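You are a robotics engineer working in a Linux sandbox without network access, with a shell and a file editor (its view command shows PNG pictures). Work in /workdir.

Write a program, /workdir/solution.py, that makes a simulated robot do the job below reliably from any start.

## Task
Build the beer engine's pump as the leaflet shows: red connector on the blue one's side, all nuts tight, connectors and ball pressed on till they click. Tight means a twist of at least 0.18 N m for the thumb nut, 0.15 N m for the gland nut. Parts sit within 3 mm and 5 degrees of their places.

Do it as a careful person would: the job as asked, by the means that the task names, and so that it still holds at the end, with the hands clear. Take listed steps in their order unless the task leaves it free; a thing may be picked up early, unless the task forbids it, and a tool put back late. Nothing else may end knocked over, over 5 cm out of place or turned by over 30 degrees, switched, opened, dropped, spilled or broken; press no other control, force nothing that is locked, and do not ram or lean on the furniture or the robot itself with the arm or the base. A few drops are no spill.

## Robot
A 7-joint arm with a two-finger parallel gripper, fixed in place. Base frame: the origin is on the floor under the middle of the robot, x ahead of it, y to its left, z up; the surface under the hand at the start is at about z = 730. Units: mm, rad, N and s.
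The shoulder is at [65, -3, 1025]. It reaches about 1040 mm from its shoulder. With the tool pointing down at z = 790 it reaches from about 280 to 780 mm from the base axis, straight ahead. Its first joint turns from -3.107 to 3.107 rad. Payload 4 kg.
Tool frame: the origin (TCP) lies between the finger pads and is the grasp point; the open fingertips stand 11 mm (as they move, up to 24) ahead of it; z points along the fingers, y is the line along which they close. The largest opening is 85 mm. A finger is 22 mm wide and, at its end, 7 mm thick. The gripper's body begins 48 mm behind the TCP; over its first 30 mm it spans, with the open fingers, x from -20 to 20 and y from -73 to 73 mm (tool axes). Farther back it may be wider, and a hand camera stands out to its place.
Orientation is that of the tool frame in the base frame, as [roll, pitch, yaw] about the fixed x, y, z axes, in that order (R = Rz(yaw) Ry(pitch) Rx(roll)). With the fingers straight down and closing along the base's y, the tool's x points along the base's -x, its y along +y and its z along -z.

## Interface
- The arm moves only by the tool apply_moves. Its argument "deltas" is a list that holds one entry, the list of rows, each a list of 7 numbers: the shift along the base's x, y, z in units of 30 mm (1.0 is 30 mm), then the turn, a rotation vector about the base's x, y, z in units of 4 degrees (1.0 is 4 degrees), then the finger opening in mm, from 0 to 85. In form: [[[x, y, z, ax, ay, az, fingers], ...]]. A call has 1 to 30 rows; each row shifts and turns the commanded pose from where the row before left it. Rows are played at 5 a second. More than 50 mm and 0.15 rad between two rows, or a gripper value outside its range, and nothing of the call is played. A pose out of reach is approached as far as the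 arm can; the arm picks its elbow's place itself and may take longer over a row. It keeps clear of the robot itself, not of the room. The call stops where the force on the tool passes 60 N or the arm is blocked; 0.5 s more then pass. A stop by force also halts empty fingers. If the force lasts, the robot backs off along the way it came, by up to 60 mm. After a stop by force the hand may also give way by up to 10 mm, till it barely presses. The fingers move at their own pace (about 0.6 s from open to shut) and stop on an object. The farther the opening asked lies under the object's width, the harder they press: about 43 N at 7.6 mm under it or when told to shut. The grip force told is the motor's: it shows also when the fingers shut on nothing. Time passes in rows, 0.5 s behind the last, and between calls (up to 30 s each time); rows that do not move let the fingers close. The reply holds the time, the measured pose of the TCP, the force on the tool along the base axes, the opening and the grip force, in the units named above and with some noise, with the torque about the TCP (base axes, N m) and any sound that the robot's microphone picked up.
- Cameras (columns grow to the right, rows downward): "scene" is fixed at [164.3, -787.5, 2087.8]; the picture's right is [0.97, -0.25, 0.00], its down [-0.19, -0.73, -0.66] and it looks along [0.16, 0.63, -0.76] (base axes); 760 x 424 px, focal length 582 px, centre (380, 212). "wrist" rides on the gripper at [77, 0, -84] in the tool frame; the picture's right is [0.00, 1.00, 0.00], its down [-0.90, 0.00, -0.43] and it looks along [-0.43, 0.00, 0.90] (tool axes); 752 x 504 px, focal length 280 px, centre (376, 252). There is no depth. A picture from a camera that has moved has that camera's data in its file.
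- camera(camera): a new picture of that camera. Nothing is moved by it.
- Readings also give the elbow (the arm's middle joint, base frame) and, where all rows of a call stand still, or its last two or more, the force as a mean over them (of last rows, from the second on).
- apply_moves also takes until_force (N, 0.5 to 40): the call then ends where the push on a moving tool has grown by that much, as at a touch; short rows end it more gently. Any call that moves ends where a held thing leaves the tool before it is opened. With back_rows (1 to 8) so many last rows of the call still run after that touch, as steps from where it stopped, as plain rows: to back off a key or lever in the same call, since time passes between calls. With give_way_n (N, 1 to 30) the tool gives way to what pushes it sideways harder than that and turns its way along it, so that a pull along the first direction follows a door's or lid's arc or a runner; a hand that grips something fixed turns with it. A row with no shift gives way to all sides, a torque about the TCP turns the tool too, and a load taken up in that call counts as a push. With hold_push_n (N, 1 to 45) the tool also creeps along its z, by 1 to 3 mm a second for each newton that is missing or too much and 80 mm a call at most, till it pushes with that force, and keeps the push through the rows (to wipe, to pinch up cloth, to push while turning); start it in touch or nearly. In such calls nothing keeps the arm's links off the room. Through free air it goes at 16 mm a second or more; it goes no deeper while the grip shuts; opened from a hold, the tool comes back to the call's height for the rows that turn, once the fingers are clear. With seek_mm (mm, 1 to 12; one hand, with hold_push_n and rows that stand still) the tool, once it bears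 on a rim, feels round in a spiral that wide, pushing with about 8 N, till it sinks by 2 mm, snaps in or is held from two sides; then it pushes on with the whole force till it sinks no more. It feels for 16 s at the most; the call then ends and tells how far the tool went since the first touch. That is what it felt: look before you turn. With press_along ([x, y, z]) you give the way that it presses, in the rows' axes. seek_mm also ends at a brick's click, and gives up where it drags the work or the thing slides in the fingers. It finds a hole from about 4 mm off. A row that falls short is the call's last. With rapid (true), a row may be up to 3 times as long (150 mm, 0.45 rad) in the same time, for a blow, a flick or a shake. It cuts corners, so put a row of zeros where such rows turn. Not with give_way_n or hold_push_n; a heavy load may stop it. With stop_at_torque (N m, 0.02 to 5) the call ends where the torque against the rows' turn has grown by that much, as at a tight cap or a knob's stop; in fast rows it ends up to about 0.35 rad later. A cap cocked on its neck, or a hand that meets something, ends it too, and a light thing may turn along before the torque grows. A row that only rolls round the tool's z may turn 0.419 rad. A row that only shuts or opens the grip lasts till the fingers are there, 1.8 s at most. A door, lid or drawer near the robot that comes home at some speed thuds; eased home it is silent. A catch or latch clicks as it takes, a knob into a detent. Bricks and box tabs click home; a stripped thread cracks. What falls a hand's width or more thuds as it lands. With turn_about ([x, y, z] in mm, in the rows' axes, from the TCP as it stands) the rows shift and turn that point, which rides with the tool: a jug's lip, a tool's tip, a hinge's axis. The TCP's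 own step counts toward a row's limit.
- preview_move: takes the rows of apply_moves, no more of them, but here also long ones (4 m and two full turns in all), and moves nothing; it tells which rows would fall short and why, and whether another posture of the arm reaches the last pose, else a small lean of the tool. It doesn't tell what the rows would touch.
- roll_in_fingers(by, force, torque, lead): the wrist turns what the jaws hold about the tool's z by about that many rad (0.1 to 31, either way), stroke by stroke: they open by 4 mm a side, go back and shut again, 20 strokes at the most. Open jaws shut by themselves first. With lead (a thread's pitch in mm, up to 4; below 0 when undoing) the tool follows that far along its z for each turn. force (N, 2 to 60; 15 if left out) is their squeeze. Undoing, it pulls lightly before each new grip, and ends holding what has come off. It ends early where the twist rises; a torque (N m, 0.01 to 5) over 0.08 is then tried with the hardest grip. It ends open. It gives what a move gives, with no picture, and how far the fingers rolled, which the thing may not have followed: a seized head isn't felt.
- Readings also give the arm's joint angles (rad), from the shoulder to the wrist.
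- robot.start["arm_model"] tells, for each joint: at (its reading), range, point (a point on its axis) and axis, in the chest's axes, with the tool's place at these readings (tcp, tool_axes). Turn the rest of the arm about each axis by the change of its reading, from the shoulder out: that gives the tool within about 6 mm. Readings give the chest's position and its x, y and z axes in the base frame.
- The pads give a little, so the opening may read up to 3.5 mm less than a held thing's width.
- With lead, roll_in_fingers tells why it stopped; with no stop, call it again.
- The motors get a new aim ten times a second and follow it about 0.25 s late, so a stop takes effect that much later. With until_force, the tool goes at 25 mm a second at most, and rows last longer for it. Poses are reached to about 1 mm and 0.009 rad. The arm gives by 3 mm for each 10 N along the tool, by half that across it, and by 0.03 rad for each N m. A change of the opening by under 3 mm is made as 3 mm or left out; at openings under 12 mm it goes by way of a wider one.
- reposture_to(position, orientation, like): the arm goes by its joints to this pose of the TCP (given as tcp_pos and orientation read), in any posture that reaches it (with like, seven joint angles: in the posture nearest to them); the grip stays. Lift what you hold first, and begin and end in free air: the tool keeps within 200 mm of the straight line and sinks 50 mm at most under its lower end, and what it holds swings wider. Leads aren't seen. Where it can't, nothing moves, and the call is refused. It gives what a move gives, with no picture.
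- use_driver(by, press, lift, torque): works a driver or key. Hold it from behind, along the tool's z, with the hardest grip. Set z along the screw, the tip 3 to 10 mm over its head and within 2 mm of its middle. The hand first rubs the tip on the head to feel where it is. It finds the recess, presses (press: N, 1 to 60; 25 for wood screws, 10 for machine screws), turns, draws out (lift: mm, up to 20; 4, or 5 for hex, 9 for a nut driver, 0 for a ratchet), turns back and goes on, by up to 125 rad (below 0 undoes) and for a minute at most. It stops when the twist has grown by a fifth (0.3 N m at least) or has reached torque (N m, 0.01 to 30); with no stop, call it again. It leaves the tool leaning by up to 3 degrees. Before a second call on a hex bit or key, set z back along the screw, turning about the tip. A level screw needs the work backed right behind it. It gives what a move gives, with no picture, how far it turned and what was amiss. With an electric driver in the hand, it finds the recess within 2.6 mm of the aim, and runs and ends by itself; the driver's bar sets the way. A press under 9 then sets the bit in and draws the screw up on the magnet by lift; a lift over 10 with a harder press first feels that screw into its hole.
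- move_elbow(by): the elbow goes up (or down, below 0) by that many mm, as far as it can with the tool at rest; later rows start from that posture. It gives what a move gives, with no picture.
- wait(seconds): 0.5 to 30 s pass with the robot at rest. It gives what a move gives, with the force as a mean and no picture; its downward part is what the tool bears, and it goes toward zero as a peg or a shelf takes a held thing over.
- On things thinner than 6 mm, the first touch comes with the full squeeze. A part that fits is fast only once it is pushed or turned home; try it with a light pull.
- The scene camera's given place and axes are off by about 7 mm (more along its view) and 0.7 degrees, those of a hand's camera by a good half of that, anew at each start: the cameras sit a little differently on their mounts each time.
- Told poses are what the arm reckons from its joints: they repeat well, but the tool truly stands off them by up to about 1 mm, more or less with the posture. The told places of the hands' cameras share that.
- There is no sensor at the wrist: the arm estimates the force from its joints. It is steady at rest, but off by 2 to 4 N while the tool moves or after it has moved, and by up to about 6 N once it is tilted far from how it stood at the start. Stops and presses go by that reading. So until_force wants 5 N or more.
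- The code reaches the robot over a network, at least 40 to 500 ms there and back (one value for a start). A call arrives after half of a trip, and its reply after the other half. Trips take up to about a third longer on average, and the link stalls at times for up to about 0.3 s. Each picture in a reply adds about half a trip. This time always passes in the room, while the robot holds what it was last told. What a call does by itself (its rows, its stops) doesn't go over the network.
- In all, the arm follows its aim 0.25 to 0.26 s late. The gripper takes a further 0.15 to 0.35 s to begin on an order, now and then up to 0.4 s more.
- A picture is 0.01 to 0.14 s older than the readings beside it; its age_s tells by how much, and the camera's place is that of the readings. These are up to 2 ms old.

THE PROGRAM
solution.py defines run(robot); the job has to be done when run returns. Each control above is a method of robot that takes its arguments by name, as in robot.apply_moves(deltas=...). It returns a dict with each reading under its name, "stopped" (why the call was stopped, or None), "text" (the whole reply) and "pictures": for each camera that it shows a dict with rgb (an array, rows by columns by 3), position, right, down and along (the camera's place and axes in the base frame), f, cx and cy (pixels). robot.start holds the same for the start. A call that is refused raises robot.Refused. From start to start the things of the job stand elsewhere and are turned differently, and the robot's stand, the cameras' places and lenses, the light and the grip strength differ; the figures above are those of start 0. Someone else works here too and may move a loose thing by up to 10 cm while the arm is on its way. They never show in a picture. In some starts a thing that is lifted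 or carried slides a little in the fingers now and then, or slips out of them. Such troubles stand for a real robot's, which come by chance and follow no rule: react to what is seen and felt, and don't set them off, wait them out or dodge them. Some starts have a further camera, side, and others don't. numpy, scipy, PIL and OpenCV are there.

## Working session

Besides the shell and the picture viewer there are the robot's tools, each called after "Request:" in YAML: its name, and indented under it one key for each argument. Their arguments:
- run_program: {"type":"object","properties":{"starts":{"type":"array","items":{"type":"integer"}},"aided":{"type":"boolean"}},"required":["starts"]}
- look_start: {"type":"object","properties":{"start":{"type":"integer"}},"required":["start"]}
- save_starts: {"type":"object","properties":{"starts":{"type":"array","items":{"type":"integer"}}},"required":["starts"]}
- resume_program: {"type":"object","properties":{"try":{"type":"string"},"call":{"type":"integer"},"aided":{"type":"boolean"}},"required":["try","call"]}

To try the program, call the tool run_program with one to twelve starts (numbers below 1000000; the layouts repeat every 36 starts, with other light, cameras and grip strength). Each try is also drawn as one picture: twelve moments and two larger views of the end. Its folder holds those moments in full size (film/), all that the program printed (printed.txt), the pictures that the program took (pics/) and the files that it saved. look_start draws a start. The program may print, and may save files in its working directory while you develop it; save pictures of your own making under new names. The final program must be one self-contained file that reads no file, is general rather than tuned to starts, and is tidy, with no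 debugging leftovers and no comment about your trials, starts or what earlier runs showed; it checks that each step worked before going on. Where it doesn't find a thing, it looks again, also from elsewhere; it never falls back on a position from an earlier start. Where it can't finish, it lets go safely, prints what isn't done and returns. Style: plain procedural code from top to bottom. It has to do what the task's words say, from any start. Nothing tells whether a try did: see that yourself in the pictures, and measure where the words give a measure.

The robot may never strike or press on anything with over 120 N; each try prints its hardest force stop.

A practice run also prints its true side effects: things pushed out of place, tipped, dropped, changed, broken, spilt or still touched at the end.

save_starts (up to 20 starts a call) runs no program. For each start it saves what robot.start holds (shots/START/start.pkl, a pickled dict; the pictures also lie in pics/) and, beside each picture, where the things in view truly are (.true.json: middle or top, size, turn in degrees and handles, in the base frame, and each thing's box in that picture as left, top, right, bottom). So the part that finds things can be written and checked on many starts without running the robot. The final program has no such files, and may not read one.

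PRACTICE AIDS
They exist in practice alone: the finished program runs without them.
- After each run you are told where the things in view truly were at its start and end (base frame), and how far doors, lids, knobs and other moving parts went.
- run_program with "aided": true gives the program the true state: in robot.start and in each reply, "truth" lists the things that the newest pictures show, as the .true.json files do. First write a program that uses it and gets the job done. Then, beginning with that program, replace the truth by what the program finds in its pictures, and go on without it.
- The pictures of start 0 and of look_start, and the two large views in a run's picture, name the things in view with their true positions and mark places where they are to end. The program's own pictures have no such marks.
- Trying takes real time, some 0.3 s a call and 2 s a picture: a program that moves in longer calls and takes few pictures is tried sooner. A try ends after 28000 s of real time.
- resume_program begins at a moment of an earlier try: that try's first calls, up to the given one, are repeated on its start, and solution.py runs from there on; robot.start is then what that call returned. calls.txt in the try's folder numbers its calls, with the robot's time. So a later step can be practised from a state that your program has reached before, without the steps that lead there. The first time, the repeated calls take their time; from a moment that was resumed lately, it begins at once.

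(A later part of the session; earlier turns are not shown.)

```bash
cd /workdir; cat src/a_motion.py src/b_shapes.py
```

```text
"""Builds the beer engine's pump in the order of the leaflet."""
import cv2
import numpy as np
from scipy.optimize import least_squares
from scipy.spatial.transform import Rotation

# Lengths are in mm and angles in rad. Heights named "z" are in the base frame,
# all other heights count from the table top or from a part's own bottom.
TABLE = 730.0
UP = np.array([0.0, 0.0, 1.0])
SHOULDER = np.array([60.0, 0.0, 1024.75])
UPPER_ARM, FOREARM, HAND = 420.8, 314.3, 309.5
FULL_STRETCH = 726.0

arm = {}      # the robot, its last reply, its measured and its commanded pose
things = {}   # the pose of each loose part
pump = {}     # where the pump stands and what is fitted to it
fallen = {}   # where the hand was when a part fell
room = {}     # the bench's colour and outline, the leaflet and the carton


class Trouble(Exception):
    """A step did not come out as it should."""


# ---------------------------------------------------------------- geometry

def wrap(a):
    return (a + np.pi) % (2 * np.pi) - np.pi


def heading(a):
    return np.array([np.cos(a), np.sin(a), 0.0])


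def turn(vector):
    return Rotation.from_rotvec(vector).as_matrix()


def about_z(a):
    c, s = np.cos(a), np.sin(a)
    return np.array([[c, -s, 0], [s, c, 0], [0, 0, 1.0]])


def bearing(p):
    return np.arctan2(p[1] - SHOULDER[1], p[0] - SHOULDER[0])


def distance_out(p):
    return np.hypot(p[0] - SHOULDER[0], p[1] - SHOULDER[1])


def polar(a, r, z):
    return np.array([SHOULDER[0] + r * np.cos(a), SHOULDER[1] + r * np.sin(a), z])


def hand_axes(yaw, lean=0.0):
    """Fingers down, camera toward yaw; a lean above 0 points the fingers that way too."""
    c, s = np.cos(lean), np.sin(lean)
    return about_z(yaw) @ np.array([[c, 0, s], [0, -1.0, 0], [s, 0, -c]])


def yaw_of(R):
    return np.arctan2(R[0, 1], -R[1, 1])


def joints_for(p, R):
    """The joint angles of a pose with the elbow up, and how far the wrist is from the shoulder."""
    w = np.asarray(p) - R[:, 2] * HAND - SHOULDER
    d = np.linalg.norm(w)
    elbow = np.arccos(np.clip((d * d - UPPER_ARM ** 2 - FOREARM ** 2) / (2 * UPPER_ARM * FOREARM), -1, 1))
    first = np.arctan2(w[1], w[0])
    second = np.arctan2(np.hypot(w[0], w[1]), w[2]) - np.arctan2(
        FOREARM * np.sin(elbow), UPPER_ARM + FOREARM * np.cos(elbow))
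    M = (about_z(first) @ turn([0, second + elbow, 0])).T @ R @ np.diag([-1.0, -1, 1])
    fifth, seventh = -np.arctan2(M[1, 2], M[0, 2]), -np.arctan2(M[2, 1], -M[2, 0])
    sixth = np.arccos(np.clip(M[2, 2], -1, 1))
    if abs(fifth) > np.pi / 2:
        fifth, sixth, seventh = wrap(fifth + np.pi), -sixth, wrap(seventh + np.pi)
    return np.array([first, second, 0, elbow, fifth, sixth, seventh]), d


def reachable(p, R):
    q, d = joints_for(p, R)
    wrist = np.asarray(p) - R[:, 2] * HAND
    return 265 < d < FULL_STRETCH and distance_out(wrist) > 120 and all(abs(q[4:]) < [1.3, 1.98, 2.85])


def finger_reach(opening):
    """How far the fingertips stand ahead of the TCP."""
    return np.sqrt(57.5 ** 2 - (opening / 2 - 5.7) ** 2) - 33.2


# ---------------------------------------------------------------- keeping the hand clear

def hand_points(opening):
    """Points on the skin of the hand, in the tool frame."""
    key = ("hand", round(opening))
    if key not in arm:
        t, h = finger_reach(opening), opening / 2
        boxes = [(-20, 20, -45, 45, -106, -48, 6), (-38, 38, -40, 40, -300, -103, 13),
                 (-56, -29, -19, 19, -122, -83, 7), (37, 101, -18, 18, -130, -83, 7),
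                 (0, 79, -47, 47, -168, -141, 10)]
        for x, y0, y1, z0, z1, gap in ((11, h, h + 7.5, t - 38, t, 4), (8, h, h + 14, t - 40, t - 3, 4),
                                       (20, min(h, 12), h + 34, t - 62, t - 38, 5),
                                       (8, 20, max(h + 34, 64) + 2, -96, t - 55, 6)):
            boxes += [(-x, x, y0, y1, z0, z1, gap), (-x, x, -y1, -y0, z0, z1, gap)]
        skin = []
        for box in boxes:
            low, high = np.array(box[0:6:2], float), np.array(box[1:6:2], float)
            axes = [np.linspace(a, b, int((b - a) / box[6]) + 2) for a, b in zip(low, high)]
            grid = np.stack(np.meshgrid(*axes), -1).reshape(-1, 3)
            skin.append(grid[((grid == low) | (grid == high))[:, :2].any(1) | (grid[:, 2] == high[2])])
        arm[key] = np.vstack(skin).astype(np.float32)
    return arm[key]


def column(p, top, radius=0.0, half=(0.0, 0.0), yaw=0.0):
    """An obstacle that fills everything from the table up to the height top."""
    return [p[0], p[1], TABLE + top, radius, half[0], half[1], yaw]


def gap_to(points, columns, least=40.0):
    """The least distance between points and columns, up to least."""
    low, high = points.min(0), points.max(0)
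    for x, y, top, radius, hx, hy, yaw in columns:
        span = radius + np.hypot(hx, hy) + least
        if top + least < low[2] or not (low[0] - span < x < high[0] + span and low[1] - span < y < high[1] + span):
            continue
        near = points[points[:, 2] < top + least]
        if len(near):
            dx, dy, c, s = near[:, 0] - x, near[:, 1] - y, np.cos(yaw), np.sin(yaw)
            side = np.hypot(np.maximum(abs(dx * c + dy * s) - hx, 0), np.maximum(abs(dy * c - dx * s) - hy, 0)) - radius
            over = near[:, 2] - top
            least = min(least, float((np.hypot(np.maximum(side, 0), np.maximum(over, 0))
                                      + np.minimum(np.maximum(side, over), 0)).min()))
    return least


def hand_gap(p, R, opening, columns):
    """How clear the hand is at this pose and on its way straight down to it."""
    skin = hand_points(opening)
    points = skin @ R.T + p
    return min(gap_to(points, columns), points[skin[:, 2] < -20, 2].min() - TABLE)


# ---------------------------------------------------------------- moving

def note(reply, follow=False):
    """Keeps a reply; after a stop the commanded pose is the measured one again."""
    arm["reply"] = reply
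    arm["p"] = np.array(reply["tcp_pos"], float)
    arm["R"] = Rotation.from_euler("xyz", reply["orientation"]).as_matrix()
    arm["width"] = reply["gripper_width"]
    arm["force"] = np.array(reply["wrist_force"], float)
    if follow or reply.get("stopped"):
        arm["aim p"], arm["aim R"] = arm["p"], arm["R"]
    return reply


def play(poses, grip=None, **options):
    """Sends the tool through these poses, one row each."""
    if grip is not None:
        arm["grip"] = float(grip)
    while poses:
        batch, poses, rows = poses[:30], poses[30:], []
        for p, R in batch:
            spin = Rotation.from_matrix(R @ arm["aim R"].T).as_rotvec()
            rows.append([float(v) for v in (*(p - arm["aim p"]) / 30, *np.degrees(spin) / 4, arm["grip"])])
            arm["aim p"], arm["aim R"] = p, R
        stop = note(arm["robot"].apply_moves(deltas=[rows], **options), "hold_push_n" in options)["stopped"]
        if stop and "left the tool" in stop and arm["held"]:
            check_hold(look())
            if "hold_push_n" not in options:
                done = np.argmin([np.linalg.norm(p - arm["p"]) + 200 * np.linalg.norm(R - arm["R"]) for p, R in batch])
                poses = between(arm["p"], arm["R"], *batch[done]) + batch[done + 1:] + poses
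        elif stop:
            return stop
    return None


def between(p0, R0, p1, R1, step=40.0, swing=0.13):
    spin = Rotation.from_matrix(R1 @ R0.T).as_rotvec()
    n = int(max(np.linalg.norm(p1 - p0) / step, np.linalg.norm(spin) / swing)) + 1
    return [(p0 + (p1 - p0) * i / n, turn(spin * i / n) @ R0) for i in range(1, n + 1)]


def move(p, R=None, grip=None, step=40.0, **options):
    """A straight move."""
    R = arm["aim R"] if R is None else R
    return play(between(arm["aim p"], arm["aim R"], np.asarray(p, float), R, step), grip, **options)


def shift(by, step=20.0, **options):
    return move(arm["aim p"] + by, step=step, **options)


def set_grip(opening):
    return play([(arm["aim p"], arm["aim R"])], opening)


def pause(seconds=0.5):
    return note(arm["robot"].wait(seconds=seconds))


def settle(p, R, point=np.zeros(3), within=0.5):
    """Trims the command till this point of the tool truly reads where the pose would put it."""
    for _ in range(3):
        miss = p + R @ point - arm["p"] - arm["R"] @ point
        twist = Rotation.from_matrix(R @ arm["R"].T).as_rotvec()
        if np.linalg.norm(miss * [1, 1, 0.4]) < within and np.linalg.norm(twist) < 0.009:
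            break
        if np.linalg.norm(miss) > 6:
            raise Trouble("the hand did not reach its place")
        play([(arm["aim p"] + 0.7 * (p - arm["p"]), turn(0.7 * twist) @ arm["aim R"])])


def change_posture(p, R):
    """Goes by the joints to a pose high over the table, elbow up."""
    try:
        note(arm["robot"].reposture_to(position=[float(v) for v in p], like=[float(v) for v in joints_for(p, R)[0]],
                                       orientation=[float(v) for v in Rotation.from_matrix(R).as_euler("xyz")]), True)
    except arm["robot"].Refused:
        return False
    arm["aim p"], arm["aim R"] = np.array(p, float), R
    return np.linalg.norm(arm["p"] - p) < 5


def drawn_in(p, R, z):
    """The point at height z over p, or nearer to the robot where that is out of reach."""
    q = np.array([p[0], p[1], z])
    wrist = q - R[:, 2] * HAND - SHOULDER
    over = np.hypot(wrist[0], wrist[1]) - np.sqrt(max((FULL_STRETCH - 0.1) ** 2 - wrist[2] ** 2, 1))
    return q - max(over, 0) * heading(np.arctan2(wrist[1], wrist[0]))


def swing_path(p0, R0, p1, R1):
    """Poses along an arc round the robot; the hand turns the way that its last joint allows."""
    q0, q1 = joints_for(arm["p"], arm["R"])[0], joints_for(p1, R1)[0]
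    last = arm["reply"]["joint angles"]
    roll = last[6] + last[4] * np.cos(last[5])
    roll += wrap(q0[6] + q0[4] * np.cos(q0[5]) - roll)
    guess = q1[0] + q1[6] + q1[4] * np.cos(q1[5]) - q0[0] - roll
    total = guess + wrap(yaw_of(R1) - yaw_of(R0) - guess)
    rest = Rotation.from_matrix((about_z(total) @ R0).T @ R1).as_rotvec()
    a0, a1, r0, r1 = bearing(p0), bearing(p1), distance_out(p0), distance_out(p1)
    length = np.linalg.norm([(a1 - a0) * max(r0, r1), r1 - r0, p1[2] - p0[2]])
    n = int(max(length / 40, (abs(total) + np.linalg.norm(rest)) / 0.135)) + 1
    path = []
    for s in np.cumsum([0.5] + [1.0] * (n - 1) + [0.5]) / n:
        R = about_z(total * s) @ R0 @ turn(rest * s)
        p = polar(a0 + (a1 - a0) * s, r0 + (r1 - r0) * s, p0[2] + (p1[2] - p0[2]) * s)
        path.append((drawn_in(p, R, p[2]), R))
    return path


def upright_path(p, R, z0, z1):
    """Poses straight over p from one height to another, as far as the arm reaches."""
    return [(drawn_in(p, R, z), R) for z in np.linspace(z0, z1, int(abs(z1 - z0) / 28) + 2)[1:]]


def rise(by):
    play(upright_path(arm["aim p"], arm["aim R"], arm["aim p"][2], arm["aim p"][2] + by))


def travel(p, R, grip=None):
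    """Up, across at the lowest height that clears everything, and down to the pose."""
    skin = hand_points(min(max(arm["width"], arm["grip"] if grip is None else grip), 85))[::3]
    skin = np.vstack([skin, load_points()])
    columns = obstacles()
    for attempt in range(4):
        p0, R0 = arm["aim p"], arm["aim R"]
        least = TABLE + 10 if np.linalg.norm((p - p0)[:2]) < 120 else tallest_loose() + 15
        for z in np.arange(min(p0[2], p[2]), TABLE + 470, 15.0):
            start, end = drawn_in(p0, R0, max(p0[2], z)), drawn_in(p, R, max(p[2], z))
            path = swing_path(start, R0, end, R)
            clouds = (skin @ Q.T + q for q, Q in path)
            if (all(265 < joints_for(*pose)[1] for pose in path)
                    and all(cloud[:, 2].min() > least and gap_to(cloud, columns) > 18 for cloud in clouds)):
                break
        poses = upright_path(p0, R0, p0[2], start[2]) if start[2] > p0[2] + 0.1 else []
        for pose in path:
            poses += between(*(poses[-1] if poses else (p0, R0)), *pose, 49, 0.148)
        if attempt == 2:
            rise(max(TABLE + 330 + skin[:, 2].max() - p0[2], 1))
            end = drawn_in(p, R, max(p[2], arm["aim p"][2]))
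            change_posture(end, R)
        else:
            stop = play(poses, grip)
            if stop and np.linalg.norm(arm["force"]) > 25:
                raise Trouble("the arm met something on its way")
        if np.linalg.norm(arm["p"] - end) < 3.5 and np.linalg.norm(arm["R"] - R) < 0.03:
            break
        arm["aim p"], arm["aim R"] = arm["p"], arm["R"]
    else:
        arm["failed poses"].append((p, R))
        raise Trouble("the arm did not get to a pose")
    sag = SHOULDER[2] + UPPER_ARM * np.cos(joints_for(end, R)[0][1]) - arm["reply"]["elbow"][2]
    if sag > 25:
        note(arm["robot"].move_elbow(by=float(sag)))
    if end[2] > p[2] + 0.1 and play(upright_path(p, R, end[2], p[2])):
        raise Trouble("the hand was stopped on its way down")

# ---------------------------------------------------------------- the shapes of the parts
# A shape is a list of pieces in the part's own frame: z along its axis, 0 at its bottom.

def rod(radius, low, high, x=0.0, y=0.0):
    return ("rod", radius, low, high, x, y)


def slab(x0, x1, y0, y1, low, high):
    return ("slab", x0, x1, y0, y1, low, high)


def rim(radius, height, x=0.0, y=0.0, facing=1):
    """A circle on a face that looks up (or down), such as the mouth of a hole."""
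    return ("rim", radius, height, x, y, facing)


def globe(radius, height):
    return ("globe", radius, height)


STUDS = [(40, 40), (-40, 40), (-40, -40), (40, -40)]
INLET, OUTLET = (0, -76.5), (0, -39.5)
NIPPLE = rod(4.6, 20.2, 30.5, *OUTLET)
CONNECTOR = [rod(9.3, 0, 29.5), rod(6.4, 29.5, 39.6), rim(5.5, 0, facing=-1)]
SHAPES = {
    "base": [slab(-74.1, 74.1, -94.3, 59, 0, 6.6), slab(-51.7, 51.7, -51.7, 51.7, 6.6, 24.6),
             slab(-15.6, 15.6, -92, -51.7, 6.6, 24.6), rod(4.6, 24.6, 36, *INLET), rod(20.2, 24.6, 38.4), rim(9.1, 38.4)]
            + [rod(5.7, 24.6, 132.1, *s) for s in STUDS] + [rod(2.5, 132.1, 154.8, *s) for s in STUDS],
    "foot valve": [rod(7.9, 1.5, 25.5), rim(6.4, 0, facing=-1)],
    "bottom seal": [rod(28.9, 0, 7.2), rim(22.2, 7.2)],
    "barrel": [("glass", 25.0, 0, 94.8, 0, 0), rim(22, 94.8)],
    "piston": [rod(21.4, 0, 20.6), rod(5, 20.6, 146.3), rod(3.5, 146.3, 157.5)],
    "flap valve": [rod(17.4, 0, 1.5), rod(10.8, 1.5, 10.6), rim(5.7, 10.6), rim(5.7, 0, facing=-1)],
    "top seal": [rod(29.5, 0, 8.9), rim(22.9, 8.9), rim(26, 0, facing=-1)],
    "top block": [slab(-52.1, 52.1, -52.1, 52.1, 7.7, 20.2), rod(11.9, 20.2, 33.9), rim(5.6, 33.9), NIPPLE]
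                 + [rim(3.7, 20.2, *s) for s in STUDS],
    "thumb nut": [rod(12.5, 5, 14.8), rod(7, 0, 5), rim(3.3, 14.8), rim(3.3, 0, facing=-1)],
    "gland seal": [rod(9.8, 0, 8.4), rim(5.5, 8.4)],
    "gland nut": [rod(16.7, 0, 20.2), rim(5.6, 20.2), rim(12.6, 0, facing=-1)],
    "ball": [rod(7.4, 0, 13.6), globe(10.4, 22.5)],
    "blue connector": CONNECTOR,
    "red connector": CONNECTOR,
}

# Colours against the bench top, as logarithms: red over green, blue over green and brightness,
# then how much each of the three varies.
WHITE = (0.09, 0, 0.6, 0.06, 0.09, 0.22)
COLOURS = {
    "bench": (0, 0, 0, 0.04, 0.045, 0.4), "carton": (0.45, -0.33, 0, 0.13, 0.13, 0.5),
    "paper": (0.11, -0.02, 0.45, 0.05, 0.07, 0.3), "base": WHITE, "piston": WHITE, "top block": WHITE,
    "foot valve": (0.22, -1.1, 0.1, 0.12, 0.3, 0.5), "bottom seal": (0.09, 0.01, -0.7, 0.06, 0.06, 0.3),
    "barrel": (-0.07, 0.01, -0.2, 0.03, 0.04, 0.25), "flap valve": (-0.56, 0.22, 0, 0.2, 0.1, 0.5),
    "top seal": (-0.46, -0.42, -0.15, 0.16, 0.14, 0.5), "thumb nut": (0.26, -0.52, -0.1, 0.12, 0.26, 1.0),
    "gland seal": (0.58, -0.5, -0.1, 0.14, 0.2, 0.5), "gland nut": (0.09, 0.04, -0.55, 0.04, 0.05, 0.45),
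    "ball": (0.1, -0.01, -0.15, 0.04, 0.05, 0.5), "blue connector": (-0.18, 0.68, -0.15, 0.17, 0.22, 0.5),
    "red connector": (1.0, -0.05, -0.25, 0.3, 0.14, 0.5),
}
# The ring on which a part shows its colour: inner and outer radius, height.
FACES = {
    "base": (12, 48, 24), "foot valve": (0, 6, 22), "bottom seal": (24, 27, 7), "barrel": (0, 20, 10),
    "piston": (7, 19, 20), "flap valve": (7, 15, 6), "top seal": (24.5, 28, 9), "top block": (15, 48, 20),
    "thumb nut": (5, 11, 14), "gland seal": (6.5, 9, 8), "gland nut": (7, 15, 20), "ball": (0, 7, 20),
    "blue connector": (0, 7, 16), "red connector": (0, 7, 16),
}
# The parts that click home. They come lying on their sides; all others come standing.
CLICKING = ("ball", "blue connector", "red connector")
# How a part lies on its side: the tilt of its axis, the height of its middle,
# and where on the axis that middle and the place to grip it are.
LYING = {
    "ball": (1.45, 9.6, 16.5, 22.5), "blue connector": (1.57, 9.3, 16, 21), "red connector": (1.57, 9.3, 16, 21),
    "foot valve": (1.57, 7.9, 13, 18), "barrel": (1.57, 25, 47, 65), "piston": (1.7, 22.6, 10, 60),
    "thumb nut": (1.57, 12.5, 10, 10), "gland seal": (1.57, 9.8, 4.2, 4.2), "gland nut": (1.57, 16.7, 10, 12),
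}
# The parts that may fall on their heads, and the width that the jaws read on their rims.
OVERTURNING = {"flap valve": 30, "top seal": 47, "thumb nut": 25.5, "gland nut": 34.5}
# How a standing part is taken: the fingertips' height over its bottom, the opening before, the width that
# the jaws read on it, and the opening that lets it go on the pump.
GRIPS = {
    "base": (28, 58, 41, 58), "foot valve": (18, 32, 16, 25), "bottom seal": (3, 14, 32, 20),
    "barrel": (65, 70, 50.5, 63), "piston": (122, 34, 10, 27), "flap valve": (4.5, 36, 17, 29),
    "top seal": (5.6, 14, 32, 16), "top block": (24, 44, 24, 37), "thumb nut": (7.5, 44, 25.5, 37),
    "gland seal": (2, 36, 16, 29), "gland nut": (9, 52, 34.5, 45), "ball": (15, 38, 20.5, 31),
    "blue connector": (18, 38, 18.5, 31), "red connector": (18, 38, 18.5, 31),
}
# The rubber parts, and how far under that width the jaws are told to go. On all others they are told to shut.
SOFT = {"bottom seal": 0, "top seal": 0, "flap valve": 1, "gland seal": 1}
# The big rubber rings stay round on fingers that are spread inside them.
RINGS = ("bottom seal", "top seal")


def kind_of(name):
    return name.rstrip(" 1234")


def height_of(kind):
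    return max(size[-1] + size[0] if what == "globe" else size[5] if what == "slab" else size[2]
               for what, *size in SHAPES[kind] if what != "rim")


def stance(R):
    """How a part with these axes rests."""
    return "standing" if R[2, 2] > 0.7 else "overturned" if R[2, 2] < -0.7 else "lying"
```

```bash
cd /workdir; cat src/c_vision.py src/d_search.py
```

```text
# ---------------------------------------------------------------- pictures

def aim_camera(view, trim):
    """Sets a view's camera: the place that was told, trimmed by a shift and a turn."""
    view["eye"] = view["told eye"] + view["told axes"] @ trim[:3]
    view["axes"] = view["told axes"] @ turn(trim[3:] / 300)
    return view


def make_view(picture, p, R, opening):
    rgb = picture["rgb"].astype(np.float32)
    light = np.log(cv2.GaussianBlur(rgb, (0, 0), 0.8) + 15)
    gx, gy = cv2.Sobel(light, -1, 1, 0, scale=1 / 8), cv2.Sobel(light, -1, 0, 1, scale=1 / 8)
    grain = np.dstack([(gx * gx - gy * gy).sum(2), (2 * gx * gy).sum(2)])
    power = np.linalg.norm(grain, axis=2)
    floor = 8 * np.median(power[:280]) + 1e-4
    u, _, vt = np.linalg.svd(np.c_[picture["right"], picture["down"], picture["along"]])
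    view = {"light": light, "rgb": cv2.GaussianBlur(rgb, (0, 0), 0.6), "grain": grain / (power + floor)[..., None],
            "floor": np.sqrt(floor), "told eye": np.array(picture["position"], float), "told axes": u @ vt,
            "f": picture["f"], "centre": np.array([picture["cx"] - 0.5, picture["cy"] - 0.5]),
            "clear": np.zeros(rgb.shape[:2], np.float32)}
    aim_camera(view, arm["trim"])
    view["clear"][6:-6, 6:-6] = 1
    t, h = finger_reach(opening), opening / 2
    for x, y0, y1, z0, z1 in ((12.5, h - 1, h + 9, t - 38, t + 1.5), (12.5, h + 2, h + 17, t - 40, t - 4),
                              (22, h + 1, h + 30, t - 55, t - 33), (22, 5, h + 42, -80, t - 46), (22, 0, 45, -80, -46)):
        for side in (1, -1):
            corners = np.array([[a, side * b, c] for a in (x, -x) for b in (y0, y1) for c in (z0, z1)])
            cv2.fillConvexPoly(view["clear"], cv2.convexHull(project(view, corners @ R.T + p).astype(np.int32)), 0)
    return view


def look():
    picture = arm["robot"].camera(camera="wrist")["pictures"]["wrist"]
    return make_view(picture, arm["p"], arm["R"], arm["width"])


def project(view, points):
    local = (points - view["eye"]) @ view["axes"]
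    return view["centre"] + view["f"] * local[..., :2] / np.maximum(local[..., 2:], 0.01)


def read(image, pixels):
    """The image's values at these pixels."""
    flat = np.clip(pixels.reshape(-1, 2), -9999, 9999).astype(np.float32)
    padded = np.pad(flat, ((0, -len(flat) % 1024 or 1024), (0, 0))).reshape(-1, 1024, 2)
    values = cv2.remap(image, padded, None, cv2.INTER_LINEAR, borderMode=cv2.BORDER_REPLICATE)
    return values.reshape(-1, *image.shape[2:])[:len(flat)].reshape(*pixels.shape[:-1], *image.shape[2:])


def hidden(points, eye, shape, slack=0.25):
    """Which points a shape hides from the eye, all in its frame. Glass hides only other things (slack below 0)."""
    ray = eye - points
    ray[abs(ray) < 1e-6] = 1e-6
    out = np.zeros(len(points), bool)
    for what, *size in shape:
        if what == "slab":
            a, b = (np.array(size[0::2]) + slack - points) / ray, (np.array(size[1::2]) - slack - points) / ray
            enter, leave = np.minimum(a, b).max(1), np.maximum(a, b).min(1)
        elif what == "glass" and slack < 0:
            mouth = points[:, :2] + ray[:, :2] * ((size[2] - points[:, 2]) / ray[:, 2])[:, None]
            through = (np.linalg.norm(mouth, axis=1) < size[0] - 4) & (np.linalg.norm(points[:, :2], axis=1) < size[0] - 3)
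            out |= hidden(points, eye, [("rod", *size)], 0.25) & ~through
            continue
        elif what in ("rod", "globe"):
            n, middle = (2, size[3:]) if what == "rod" else (3, (0, 0, size[1]))
            offset, d = points[:, :n] - middle, ray[:, :n]
            nearest = -(offset * d).sum(1) / (d * d).sum(1)
            spare = (size[0] - slack) ** 2 - ((offset + nearest[:, None] * d) ** 2).sum(1)
            half = np.sqrt(np.maximum(spare, 0) / (d * d).sum(1))
            enter, leave = nearest - half, nearest + half
            if what == "rod":
                a, b = (size[1] + slack - points[:, 2]) / ray[:, 2], (size[2] - slack - points[:, 2]) / ray[:, 2]
                enter, leave = np.maximum(enter, np.minimum(a, b)), np.minimum(leave, np.maximum(a, b))
        else:
            continue
        out |= np.maximum(enter, 0) < np.minimum(leave, 1)
    return out


def in_sight(view, points, screens=()):
    """Which points lie in the picture, not under the fingers' outline and not behind the screens (placed shapes)."""
    keep = read(view["clear"], project(view, points)) > 0.5
    for shape, p, R in screens:
        keep &= ~hidden((points - p) @ R, (view["eye"] - p) @ R, shape, -1.0)
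    return keep


def outline(shape, eye, gap):
    """Points about gap apart on the edges of a shape that the eye can see, and the edges' directions."""
    points, along = [], []

    def circle(middle, radius, axes=np.eye(3)):
        a = np.linspace(0, 2 * np.pi, max(8, int(2 * np.pi * radius / gap)), endpoint=False)
        points.append(middle + radius * np.c_[np.cos(a), np.sin(a), 0 * a] @ axes)
        along.append(np.c_[-np.sin(a), np.cos(a), 0 * a] @ axes)

    def line(a, b):
        n = int(np.linalg.norm(b - a) / gap)
        points.append(a + (b - a) * (np.arange(n)[:, None] + 0.5) / max(n, 1))
        along.append(np.tile((b - a) / np.linalg.norm(b - a), (n, 1)))

    for what, *size in shape:
        if what == "slab":
            corners = np.array([[x, y, z] for x in size[0:2] for y in size[2:4] for z in size[4:6]], float)
            for i in range(8):
                for bit in (1, 2, 4):
                    if not i & bit:
                        line(corners[i], corners[i | bit])
        elif what == "rim":
            if (eye[2] - size[1]) * size[4] > 0.2 * np.linalg.norm(eye - [*size[2:4], size[1]]):
                circle(np.array([*size[2:4], size[1]]), size[0])
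        elif what == "globe":
            middle = np.array([0, 0, size[1]])
            share = (size[0] / np.linalg.norm(eye - middle)) ** 2
            circle(middle + (eye - middle) * share, size[0] * np.sqrt(1 - share), np.linalg.svd([eye - middle])[2][[1, 2, 0]])
        else:
            radius, low, high, x, y = size
            circle(np.array([x, y, low]), radius)
            circle(np.array([x, y, high]), radius)
            away = np.hypot(eye[0] - x, eye[1] - y)
            for side in (1, -1) if away > radius + 0.1 * abs(eye[2] - high) else ():
                edge = [x, y, 0] + radius * heading(np.arctan2(eye[1] - y, eye[0] - x) + side * np.arccos(radius / away))
                line(edge + UP * low, edge + UP * high)
    points, along = np.vstack(points), np.vstack(along)
    ray = (eye - points) / np.linalg.norm(eye - points, axis=1, keepdims=True)
    keep = ~hidden(points, eye, shape) & (abs((ray * along).sum(1)) < 0.97)
    return points[keep], along[keep]


def edges_in(view, shape, p, R, screens=(), gap=2.5):
    """The edge points of a placed shape that show in a view, and the edges' directions."""
    points, along = outline(shape, (view["eye"] - p) @ R, gap * np.linalg.norm(view["eye"] - p) / view["f"])
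    keep = in_sight(view, points @ R.T + p, screens)
    return points[keep], along[keep]


def across(view, points, along):
    """The pixels of edge points, and the unit vectors across the edges there."""
    pixels = project(view, points)
    step = project(view, points + 0.1 * along) - pixels
    return pixels, step[..., ::-1] * [1, -1] / (np.linalg.norm(step, axis=-1, keepdims=True) + 1e-9)


def nearest_edges(view, pixels, normals, reach):
    """How far along each normal the picture's likeliest edge lies, and how plain it is (0 to 1)."""
    steps = np.arange(-2 * reach - 1.5, 2 * reach + 1.6, 0.5)
    lines = pixels[:, None] + steps[:, None] * normals[:, None]
    sideways = (normals[:, ::-1] * [1, -1])[:, None]
    colour = sum(read(view["rgb"], lines + s * sideways) for s in (-1.2, 0, 1.2)) / 3
    slope = np.linalg.norm(colour[:, 2:] - colour[:, :-2], axis=2)
    plain = slope / (colour[:, 1:-1].mean(2) + 15) / view["floor"]
    peak = (slope[:, 1:-1] >= slope[:, 2:]) & (slope[:, 1:-1] > slope[:, :-2])
    worth = peak * plain[:, 1:-1] / (plain[:, 1:-1] + 2) * np.exp(-0.5 * (steps[2:-2] / reach) ** 2)
    i, best = np.arange(len(pixels)), worth.argmax(1) + 1
    before, top, after = slope[i, best - 1], slope[i, best], slope[i, best + 1]
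    offset = steps[best + 1] + 0.25 * np.clip((after - before) / (2 * top - before - after + 1e-6), -1, 1)
    return offset, peak.any(1) * plain[i, best] ** 2 / (plain[i, best] ** 2 + 1)


def fit(shape, p, R, views, slack, screens=(), reaches=(4, 2, 1.2, 1), trim=False):
    """Moves a shape till its edges lie on those of the pictures.

    slack tells how far it may be off: along x, y, z (mm) and about them (rad); 0 holds it.
    With trim, the camera's mount is corrected as well.
    Gives the pose, and the share of the shape's edges that the pictures bear out."""
    slack = np.r_[slack, [8] * 3, [4] * 3] if trim else np.array(slack, float)
    free = np.flatnonzero(slack)
    x, share = np.zeros(len(free)), 0.0

    def placed(x):
        change = np.zeros(len(slack))
        change[free] = x * slack[free]
        for view in views if trim else ():
            aim_camera(view, arm["trim"] + change[6:])
        return p + change[:3], turn(change[3:6]) @ R, change[6:]

    def misses(x):
        q, Q, _ = placed(x)
        return np.concatenate([((project(view, points @ Q.T + q) - found) * normals).sum(1)
                               for view, points, normals, found, _ in matches])

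    for reach in reaches:
        q, Q, _ = placed(x)
        matches = []
        for view in views:
            points, along = edges_in(view, shape, q, Q, screens)
            if len(points) > 5:
                pixels, normals = across(view, points @ Q.T + q, along @ Q.T)
                offset, plain = nearest_edges(view, pixels, normals, reach)
                matches.append((view, points, normals, pixels + offset[:, None] * normals, plain))
        if not matches:
            return p, R, 0.0
        plain = np.concatenate([match[4] for match in matches])
        for _ in range(3):
            miss = misses(x)
            slopes = np.array([(misses(x + 1e-3 * e) - miss) / 1e-3 for e in np.eye(len(x))]).reshape(len(x), len(miss))
            weight = plain / (1 + (miss / (0.6 * reach)) ** 2) / (0.6 + reach) ** 2
            x = x - np.linalg.solve((slopes * weight) @ slopes.T + np.eye(len(x)), (slopes * weight) @ miss + x)
        share = float(np.mean(plain * np.exp(-0.5 * (misses(x) / 0.9) ** 2)))
    q, Q, change = placed(x)
    if trim:
        arm["trim"] = arm["trim"] + change
    return q, Q, share

# ---------------------------------------------------------------- finding things



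def tint(light):
    return np.stack([light[..., 0] - light[..., 1], light[..., 2] - light[..., 1], light.mean(-1)], -1)


def likeness(tints, kind):
    colour = np.array(COLOURS[kind], np.float32)
    alike = np.exp(-0.5 * (((tints - room["tint"] - colour[:3]) / colour[3:]) ** 2).sum(-1))
    glaring = kind in ("paper", "base", "piston", "top block", "thumb nut")
    return np.maximum(alike, np.float32(0.7 * glaring) * (tints[..., 2] > np.log(240)))


def cells(middle, span, size, height):
    steps = np.arange(-span, span + 1, size)
    return np.stack(np.meshgrid(middle[0] + steps, middle[1] + steps, [TABLE + height]), -1)[:, :, 0].astype(np.float32)


def tints_at(views, points, screens=()):
    """The colour that the views show at these points, near views counting most; far off where none shows it."""
    total, weights = np.zeros(points.shape, np.float32), np.full(points.shape[:-1], 1e-9, np.float32)
    for view in views:
        pixels = project(view, points)
        weight = read(view["clear"], pixels) * (300 / np.linalg.norm(points - view["eye"], axis=-1)) ** 5
        if screens:
            near = (weight > 0) & (np.linalg.norm(points - screens[0][1], axis=-1) < 200)
            weight[near] *= 0.01 + in_sight(view, points[near], screens) if near.any() else 1
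        total += read(view["light"], pixels) * weight[..., None]
        weights += weight
    return tint(total / weights[..., None])


def best_views(views, p, count, screens):
    """The views that show a point best."""
    around = p + np.array([[8, 0, 0], [-8, 0, 0], [0, 8, 0], [0, -8, 0]])
    seen = [view for view in views if in_sight(view, around).all() and in_sight(view, around, screens).sum() > 1]
    return sorted(seen, key=lambda view: np.linalg.norm(view["eye"] - p))[:count]


def agreement(views, shape, p, R, shifts, screens=()):
    """For each shift of a placed shape, how well the grain of the pictures runs along its edges."""
    total, count = np.zeros(len(shifts)), 1e-9
    for view in views:
        points, along = edges_in(view, shape, p, R, screens, 4.0)
        if len(points):
            placed = points @ R.T + p
            n = across(view, placed, along @ R.T)[1]
            grain = read(view["grain"], project(view, placed + shifts[:, None]))
            total += grain[..., 0] @ (n[:, 0] ** 2 - n[:, 1] ** 2) + grain[..., 1] @ (2 * n[:, 0] * n[:, 1])
            count += len(points)
    return total / count


def paint(views, kind, p, R, screens=()):
    """How well the pictures show a part's colour at this pose."""
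    inner, outer, height = FACES[kind]
    points = np.array([r * heading(a) + UP * height for a in np.arange(0, 6.28, 0.3) for r in np.linspace(inner, outer, 3)])
    points = points @ R.T + p
    shares = []
    for view in views:
        seen = points[in_sight(view, points, screens)]
        if len(seen) > 8:
            shares.append(likeness(tint(read(view["light"], project(view, seen))), kind).mean())
    return np.mean(shares) if shares else 0.0


def resting_poses(name, spot):
    """The poses in which a part may rest on a spot."""
    kind = kind_of(name)
    poses = [(spot, about_z(yaw)) for yaw in (np.arange(0, 6.28, 0.12) if kind in ("base", "top block") else [0])]
    if kind in CLICKING or kind in LYING and name in fallen:
        tilt, height, middle, _ = LYING[kind]
        axes = [about_z(yaw) @ turn([0, tilt, 0]) for yaw in np.arange(0, 6.28, 0.1 if kind == "piston" else 0.26)]
        poses += [(spot + UP * height - R[:, 2] * middle, R) for R in axes]
    if kind in OVERTURNING and name in fallen:
        poses.append((spot + UP * height_of(kind), turn([0, np.pi, 0])))
    return poses


def refit(name, p, R, views, shaded=False):
    """Fits a loose part anew. Gives its pose and how sure that is; in the hand's shade its colour counts less."""
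    kind, others = kind_of(name), screens_but(name)
    turns = 0.1 if kind in ("base", "top block") or stance(R) == "lying" else 0
    p, R, share = fit(SHAPES[kind], p, R, views, [4, 4, 0, 0, 0, turns], others)
    if kind == "top block":
        R = max((R @ about_z(quarter * np.pi / 2) for quarter in range(4)),
                key=lambda Q: agreement(views, [NIPPLE], p, Q, np.zeros((1, 3)), others)[0])
    least = 0.78 if shaded or kind == "barrel" and name in fallen else 0
    return p, R, share * np.clip(0.1 + 2.5 * paint(views, kind, p, R, others), least, 1.0)


def sure_enough(kind, sure):
    return sure > {"barrel": 0.33, "ball": 0.5}.get(kind, 0.42)


def search(name, views, middle, span, layers=None):
    """Where the views show this part within span of middle. Gives its pose and how sure that is."""
    kind, others, grid = kind_of(name), screens_but(name), cells(middle, span, 2.5, 0)
    inner, outer, height = FACES[kind]
    height = 10 if height < 15 or kind in CLICKING else 20
    if name in fallen:
        grid[..., 2] = floor_at(grid)
    layers = {} if layers is None else layers
    if height not in layers:
        layers[height] = tints_at(views, grid + np.float32(UP * height), others)
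    big = kind in ("base", "top block")
    out = np.linalg.norm(cells([0, 0], 125 if big else 50, 2.5, 0)[..., :2], axis=2)
    face, around = (out >= inner - 1) & (out <= outer + 1), abs(out - (2.3 * outer if big else outer + 16)) < 4
    score = cv2.filter2D(likeness(layers[height], kind), -1, face / face.sum() - around / around.sum())
    bench = cv2.filter2D(likeness(layers[height], "bench"), -1, around / around.sum())
    score *= np.sqrt(np.maximum(bench, 0.2 * (name in fallen)))
    score *= cv2.fillConvexPoly(np.zeros(score.shape, np.uint8), ((room["outline"] - grid[0, 0, :2]) / 2.5).astype(np.int32), 1)
    shifts = cells([0, 0], 18 if big else 10, 3 if big else 2, -TABLE).reshape(-1, 3)
    taken, found = obstacles(name), [(None, None, 0.0)]
    while len(found) < 7 and score.max() > 0.02 and found[-1][2] < 0.66:
        row, col = np.unravel_index(score.argmax(), score.shape)
        cv2.circle(score, (int(col), int(row)), int(max(outer, 16) / 2.5), 0.0, -1)
        spot = grid[row, col].astype(float)
        if gap_to(spot[None] + UP * 5, taken) < 3:
            continue
        near, poses = best_views(views, spot + UP * height, 4, others), resting_poses(name, spot)
        scores = np.array([agreement(near[:3], SHAPES[kind], p, R, shifts, others) for p, R in poses])
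        fits = [refit(name, poses[i][0] + shifts[scores[i].argmax()], poses[i][1], near)
                for i in np.argsort(-scores.max(1))[:5]]
        found.append(max(fits, key=lambda one: one[2]))
    return max(found, key=lambda one: one[2])


def learn_bench(views):
    """The bench top's colour is the commonest one in front of the robot."""
    points = np.array([polar(a, r, TABLE) for a in np.arange(-0.1, 1.0, 0.03) for r in range(380, 680, 15)])
    tints = tints_at(views, points)
    alike = (abs(tints[:, None] - tints) < [0.02, 0.02, 0.2]).all(2)
    room["tint"] = np.median(tints[alike[alike.sum(1).argmax()]], 0)


def map_room(views):
    """Finds the bench's outline, and the leaflet and the carton on it."""
    grid = cells([600, 200], 800, 5, 0)
    tints = tints_at(views, grid)
    bench = cv2.morphologyEx((likeness(tints, "bench") > 0.3).astype(np.uint8), cv2.MORPH_OPEN, np.ones((3, 3)))
    _, labels = cv2.connectedComponents(bench)
    ahead = labels[(bench > 0) & (np.linalg.norm(grid[..., :2] - [450, 200], axis=2) < 250)]
    bench = labels == np.bincount(ahead).argmax()
    hull = cv2.convexHull(cv2.findNonZero(bench.astype(np.uint8)))
    inside = cv2.fillConvexPoly(np.zeros(bench.shape, np.uint8), hull, 1)
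    room["outline"] = np.ascontiguousarray(grid[hull[:, 0, 1], hull[:, 0, 0], :2])
    paper = likeness(tints, "paper").astype(np.float32)
    offsets = cells([0, 0], 260, 5, 0)
    best = (0.0,)
    for yaw in np.arange(-0.6, 1.6, 0.02):
        deep, side = offsets @ heading(yaw), abs(offsets @ heading(yaw + np.pi / 2))
        sheet = (deep > 0) & (deep < 30) & (side < 210)
        front = (deep > -22) & (deep < -4) & (side < 210) | (deep > -22) & (deep < 8) & (side > 222) & (side < 255)
        score = (cv2.filter2D(paper * inside, -1, sheet / sheet.sum())
                 * cv2.filter2D(bench.astype(np.float32), -1, front / front.sum()))
        if score.max() > best[0]:
            best = (score.max(), grid.reshape(-1, 3)[score.argmax()], yaw)
    room["columns"] = []
    if best[0] > 0.35:
        _, foot, yaw = best
        room["columns"] = [column(foot + heading(yaw) * (deep + 100), 2 * deep + 30, 0, (103, 222), yaw)
                           for deep in range(0, 135, 15)]
    brown = cv2.morphologyEx((likeness(tints, "carton") > 0.3).astype(np.uint8), cv2.MORPH_OPEN, np.ones((9, 9)))
    count, labels = cv2.connectedComponents(brown)
    for label in range(1, count):
        if (cv2.erode(inside, np.ones((5, 5))) * (labels == label)).sum() > 30:
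            middle, size, degrees = cv2.minAreaRect(np.ascontiguousarray(grid[labels == label][:, :2]))
            room["columns"].append(column(middle, 105, 8, np.array(size) / 2, np.radians(degrees)))
```

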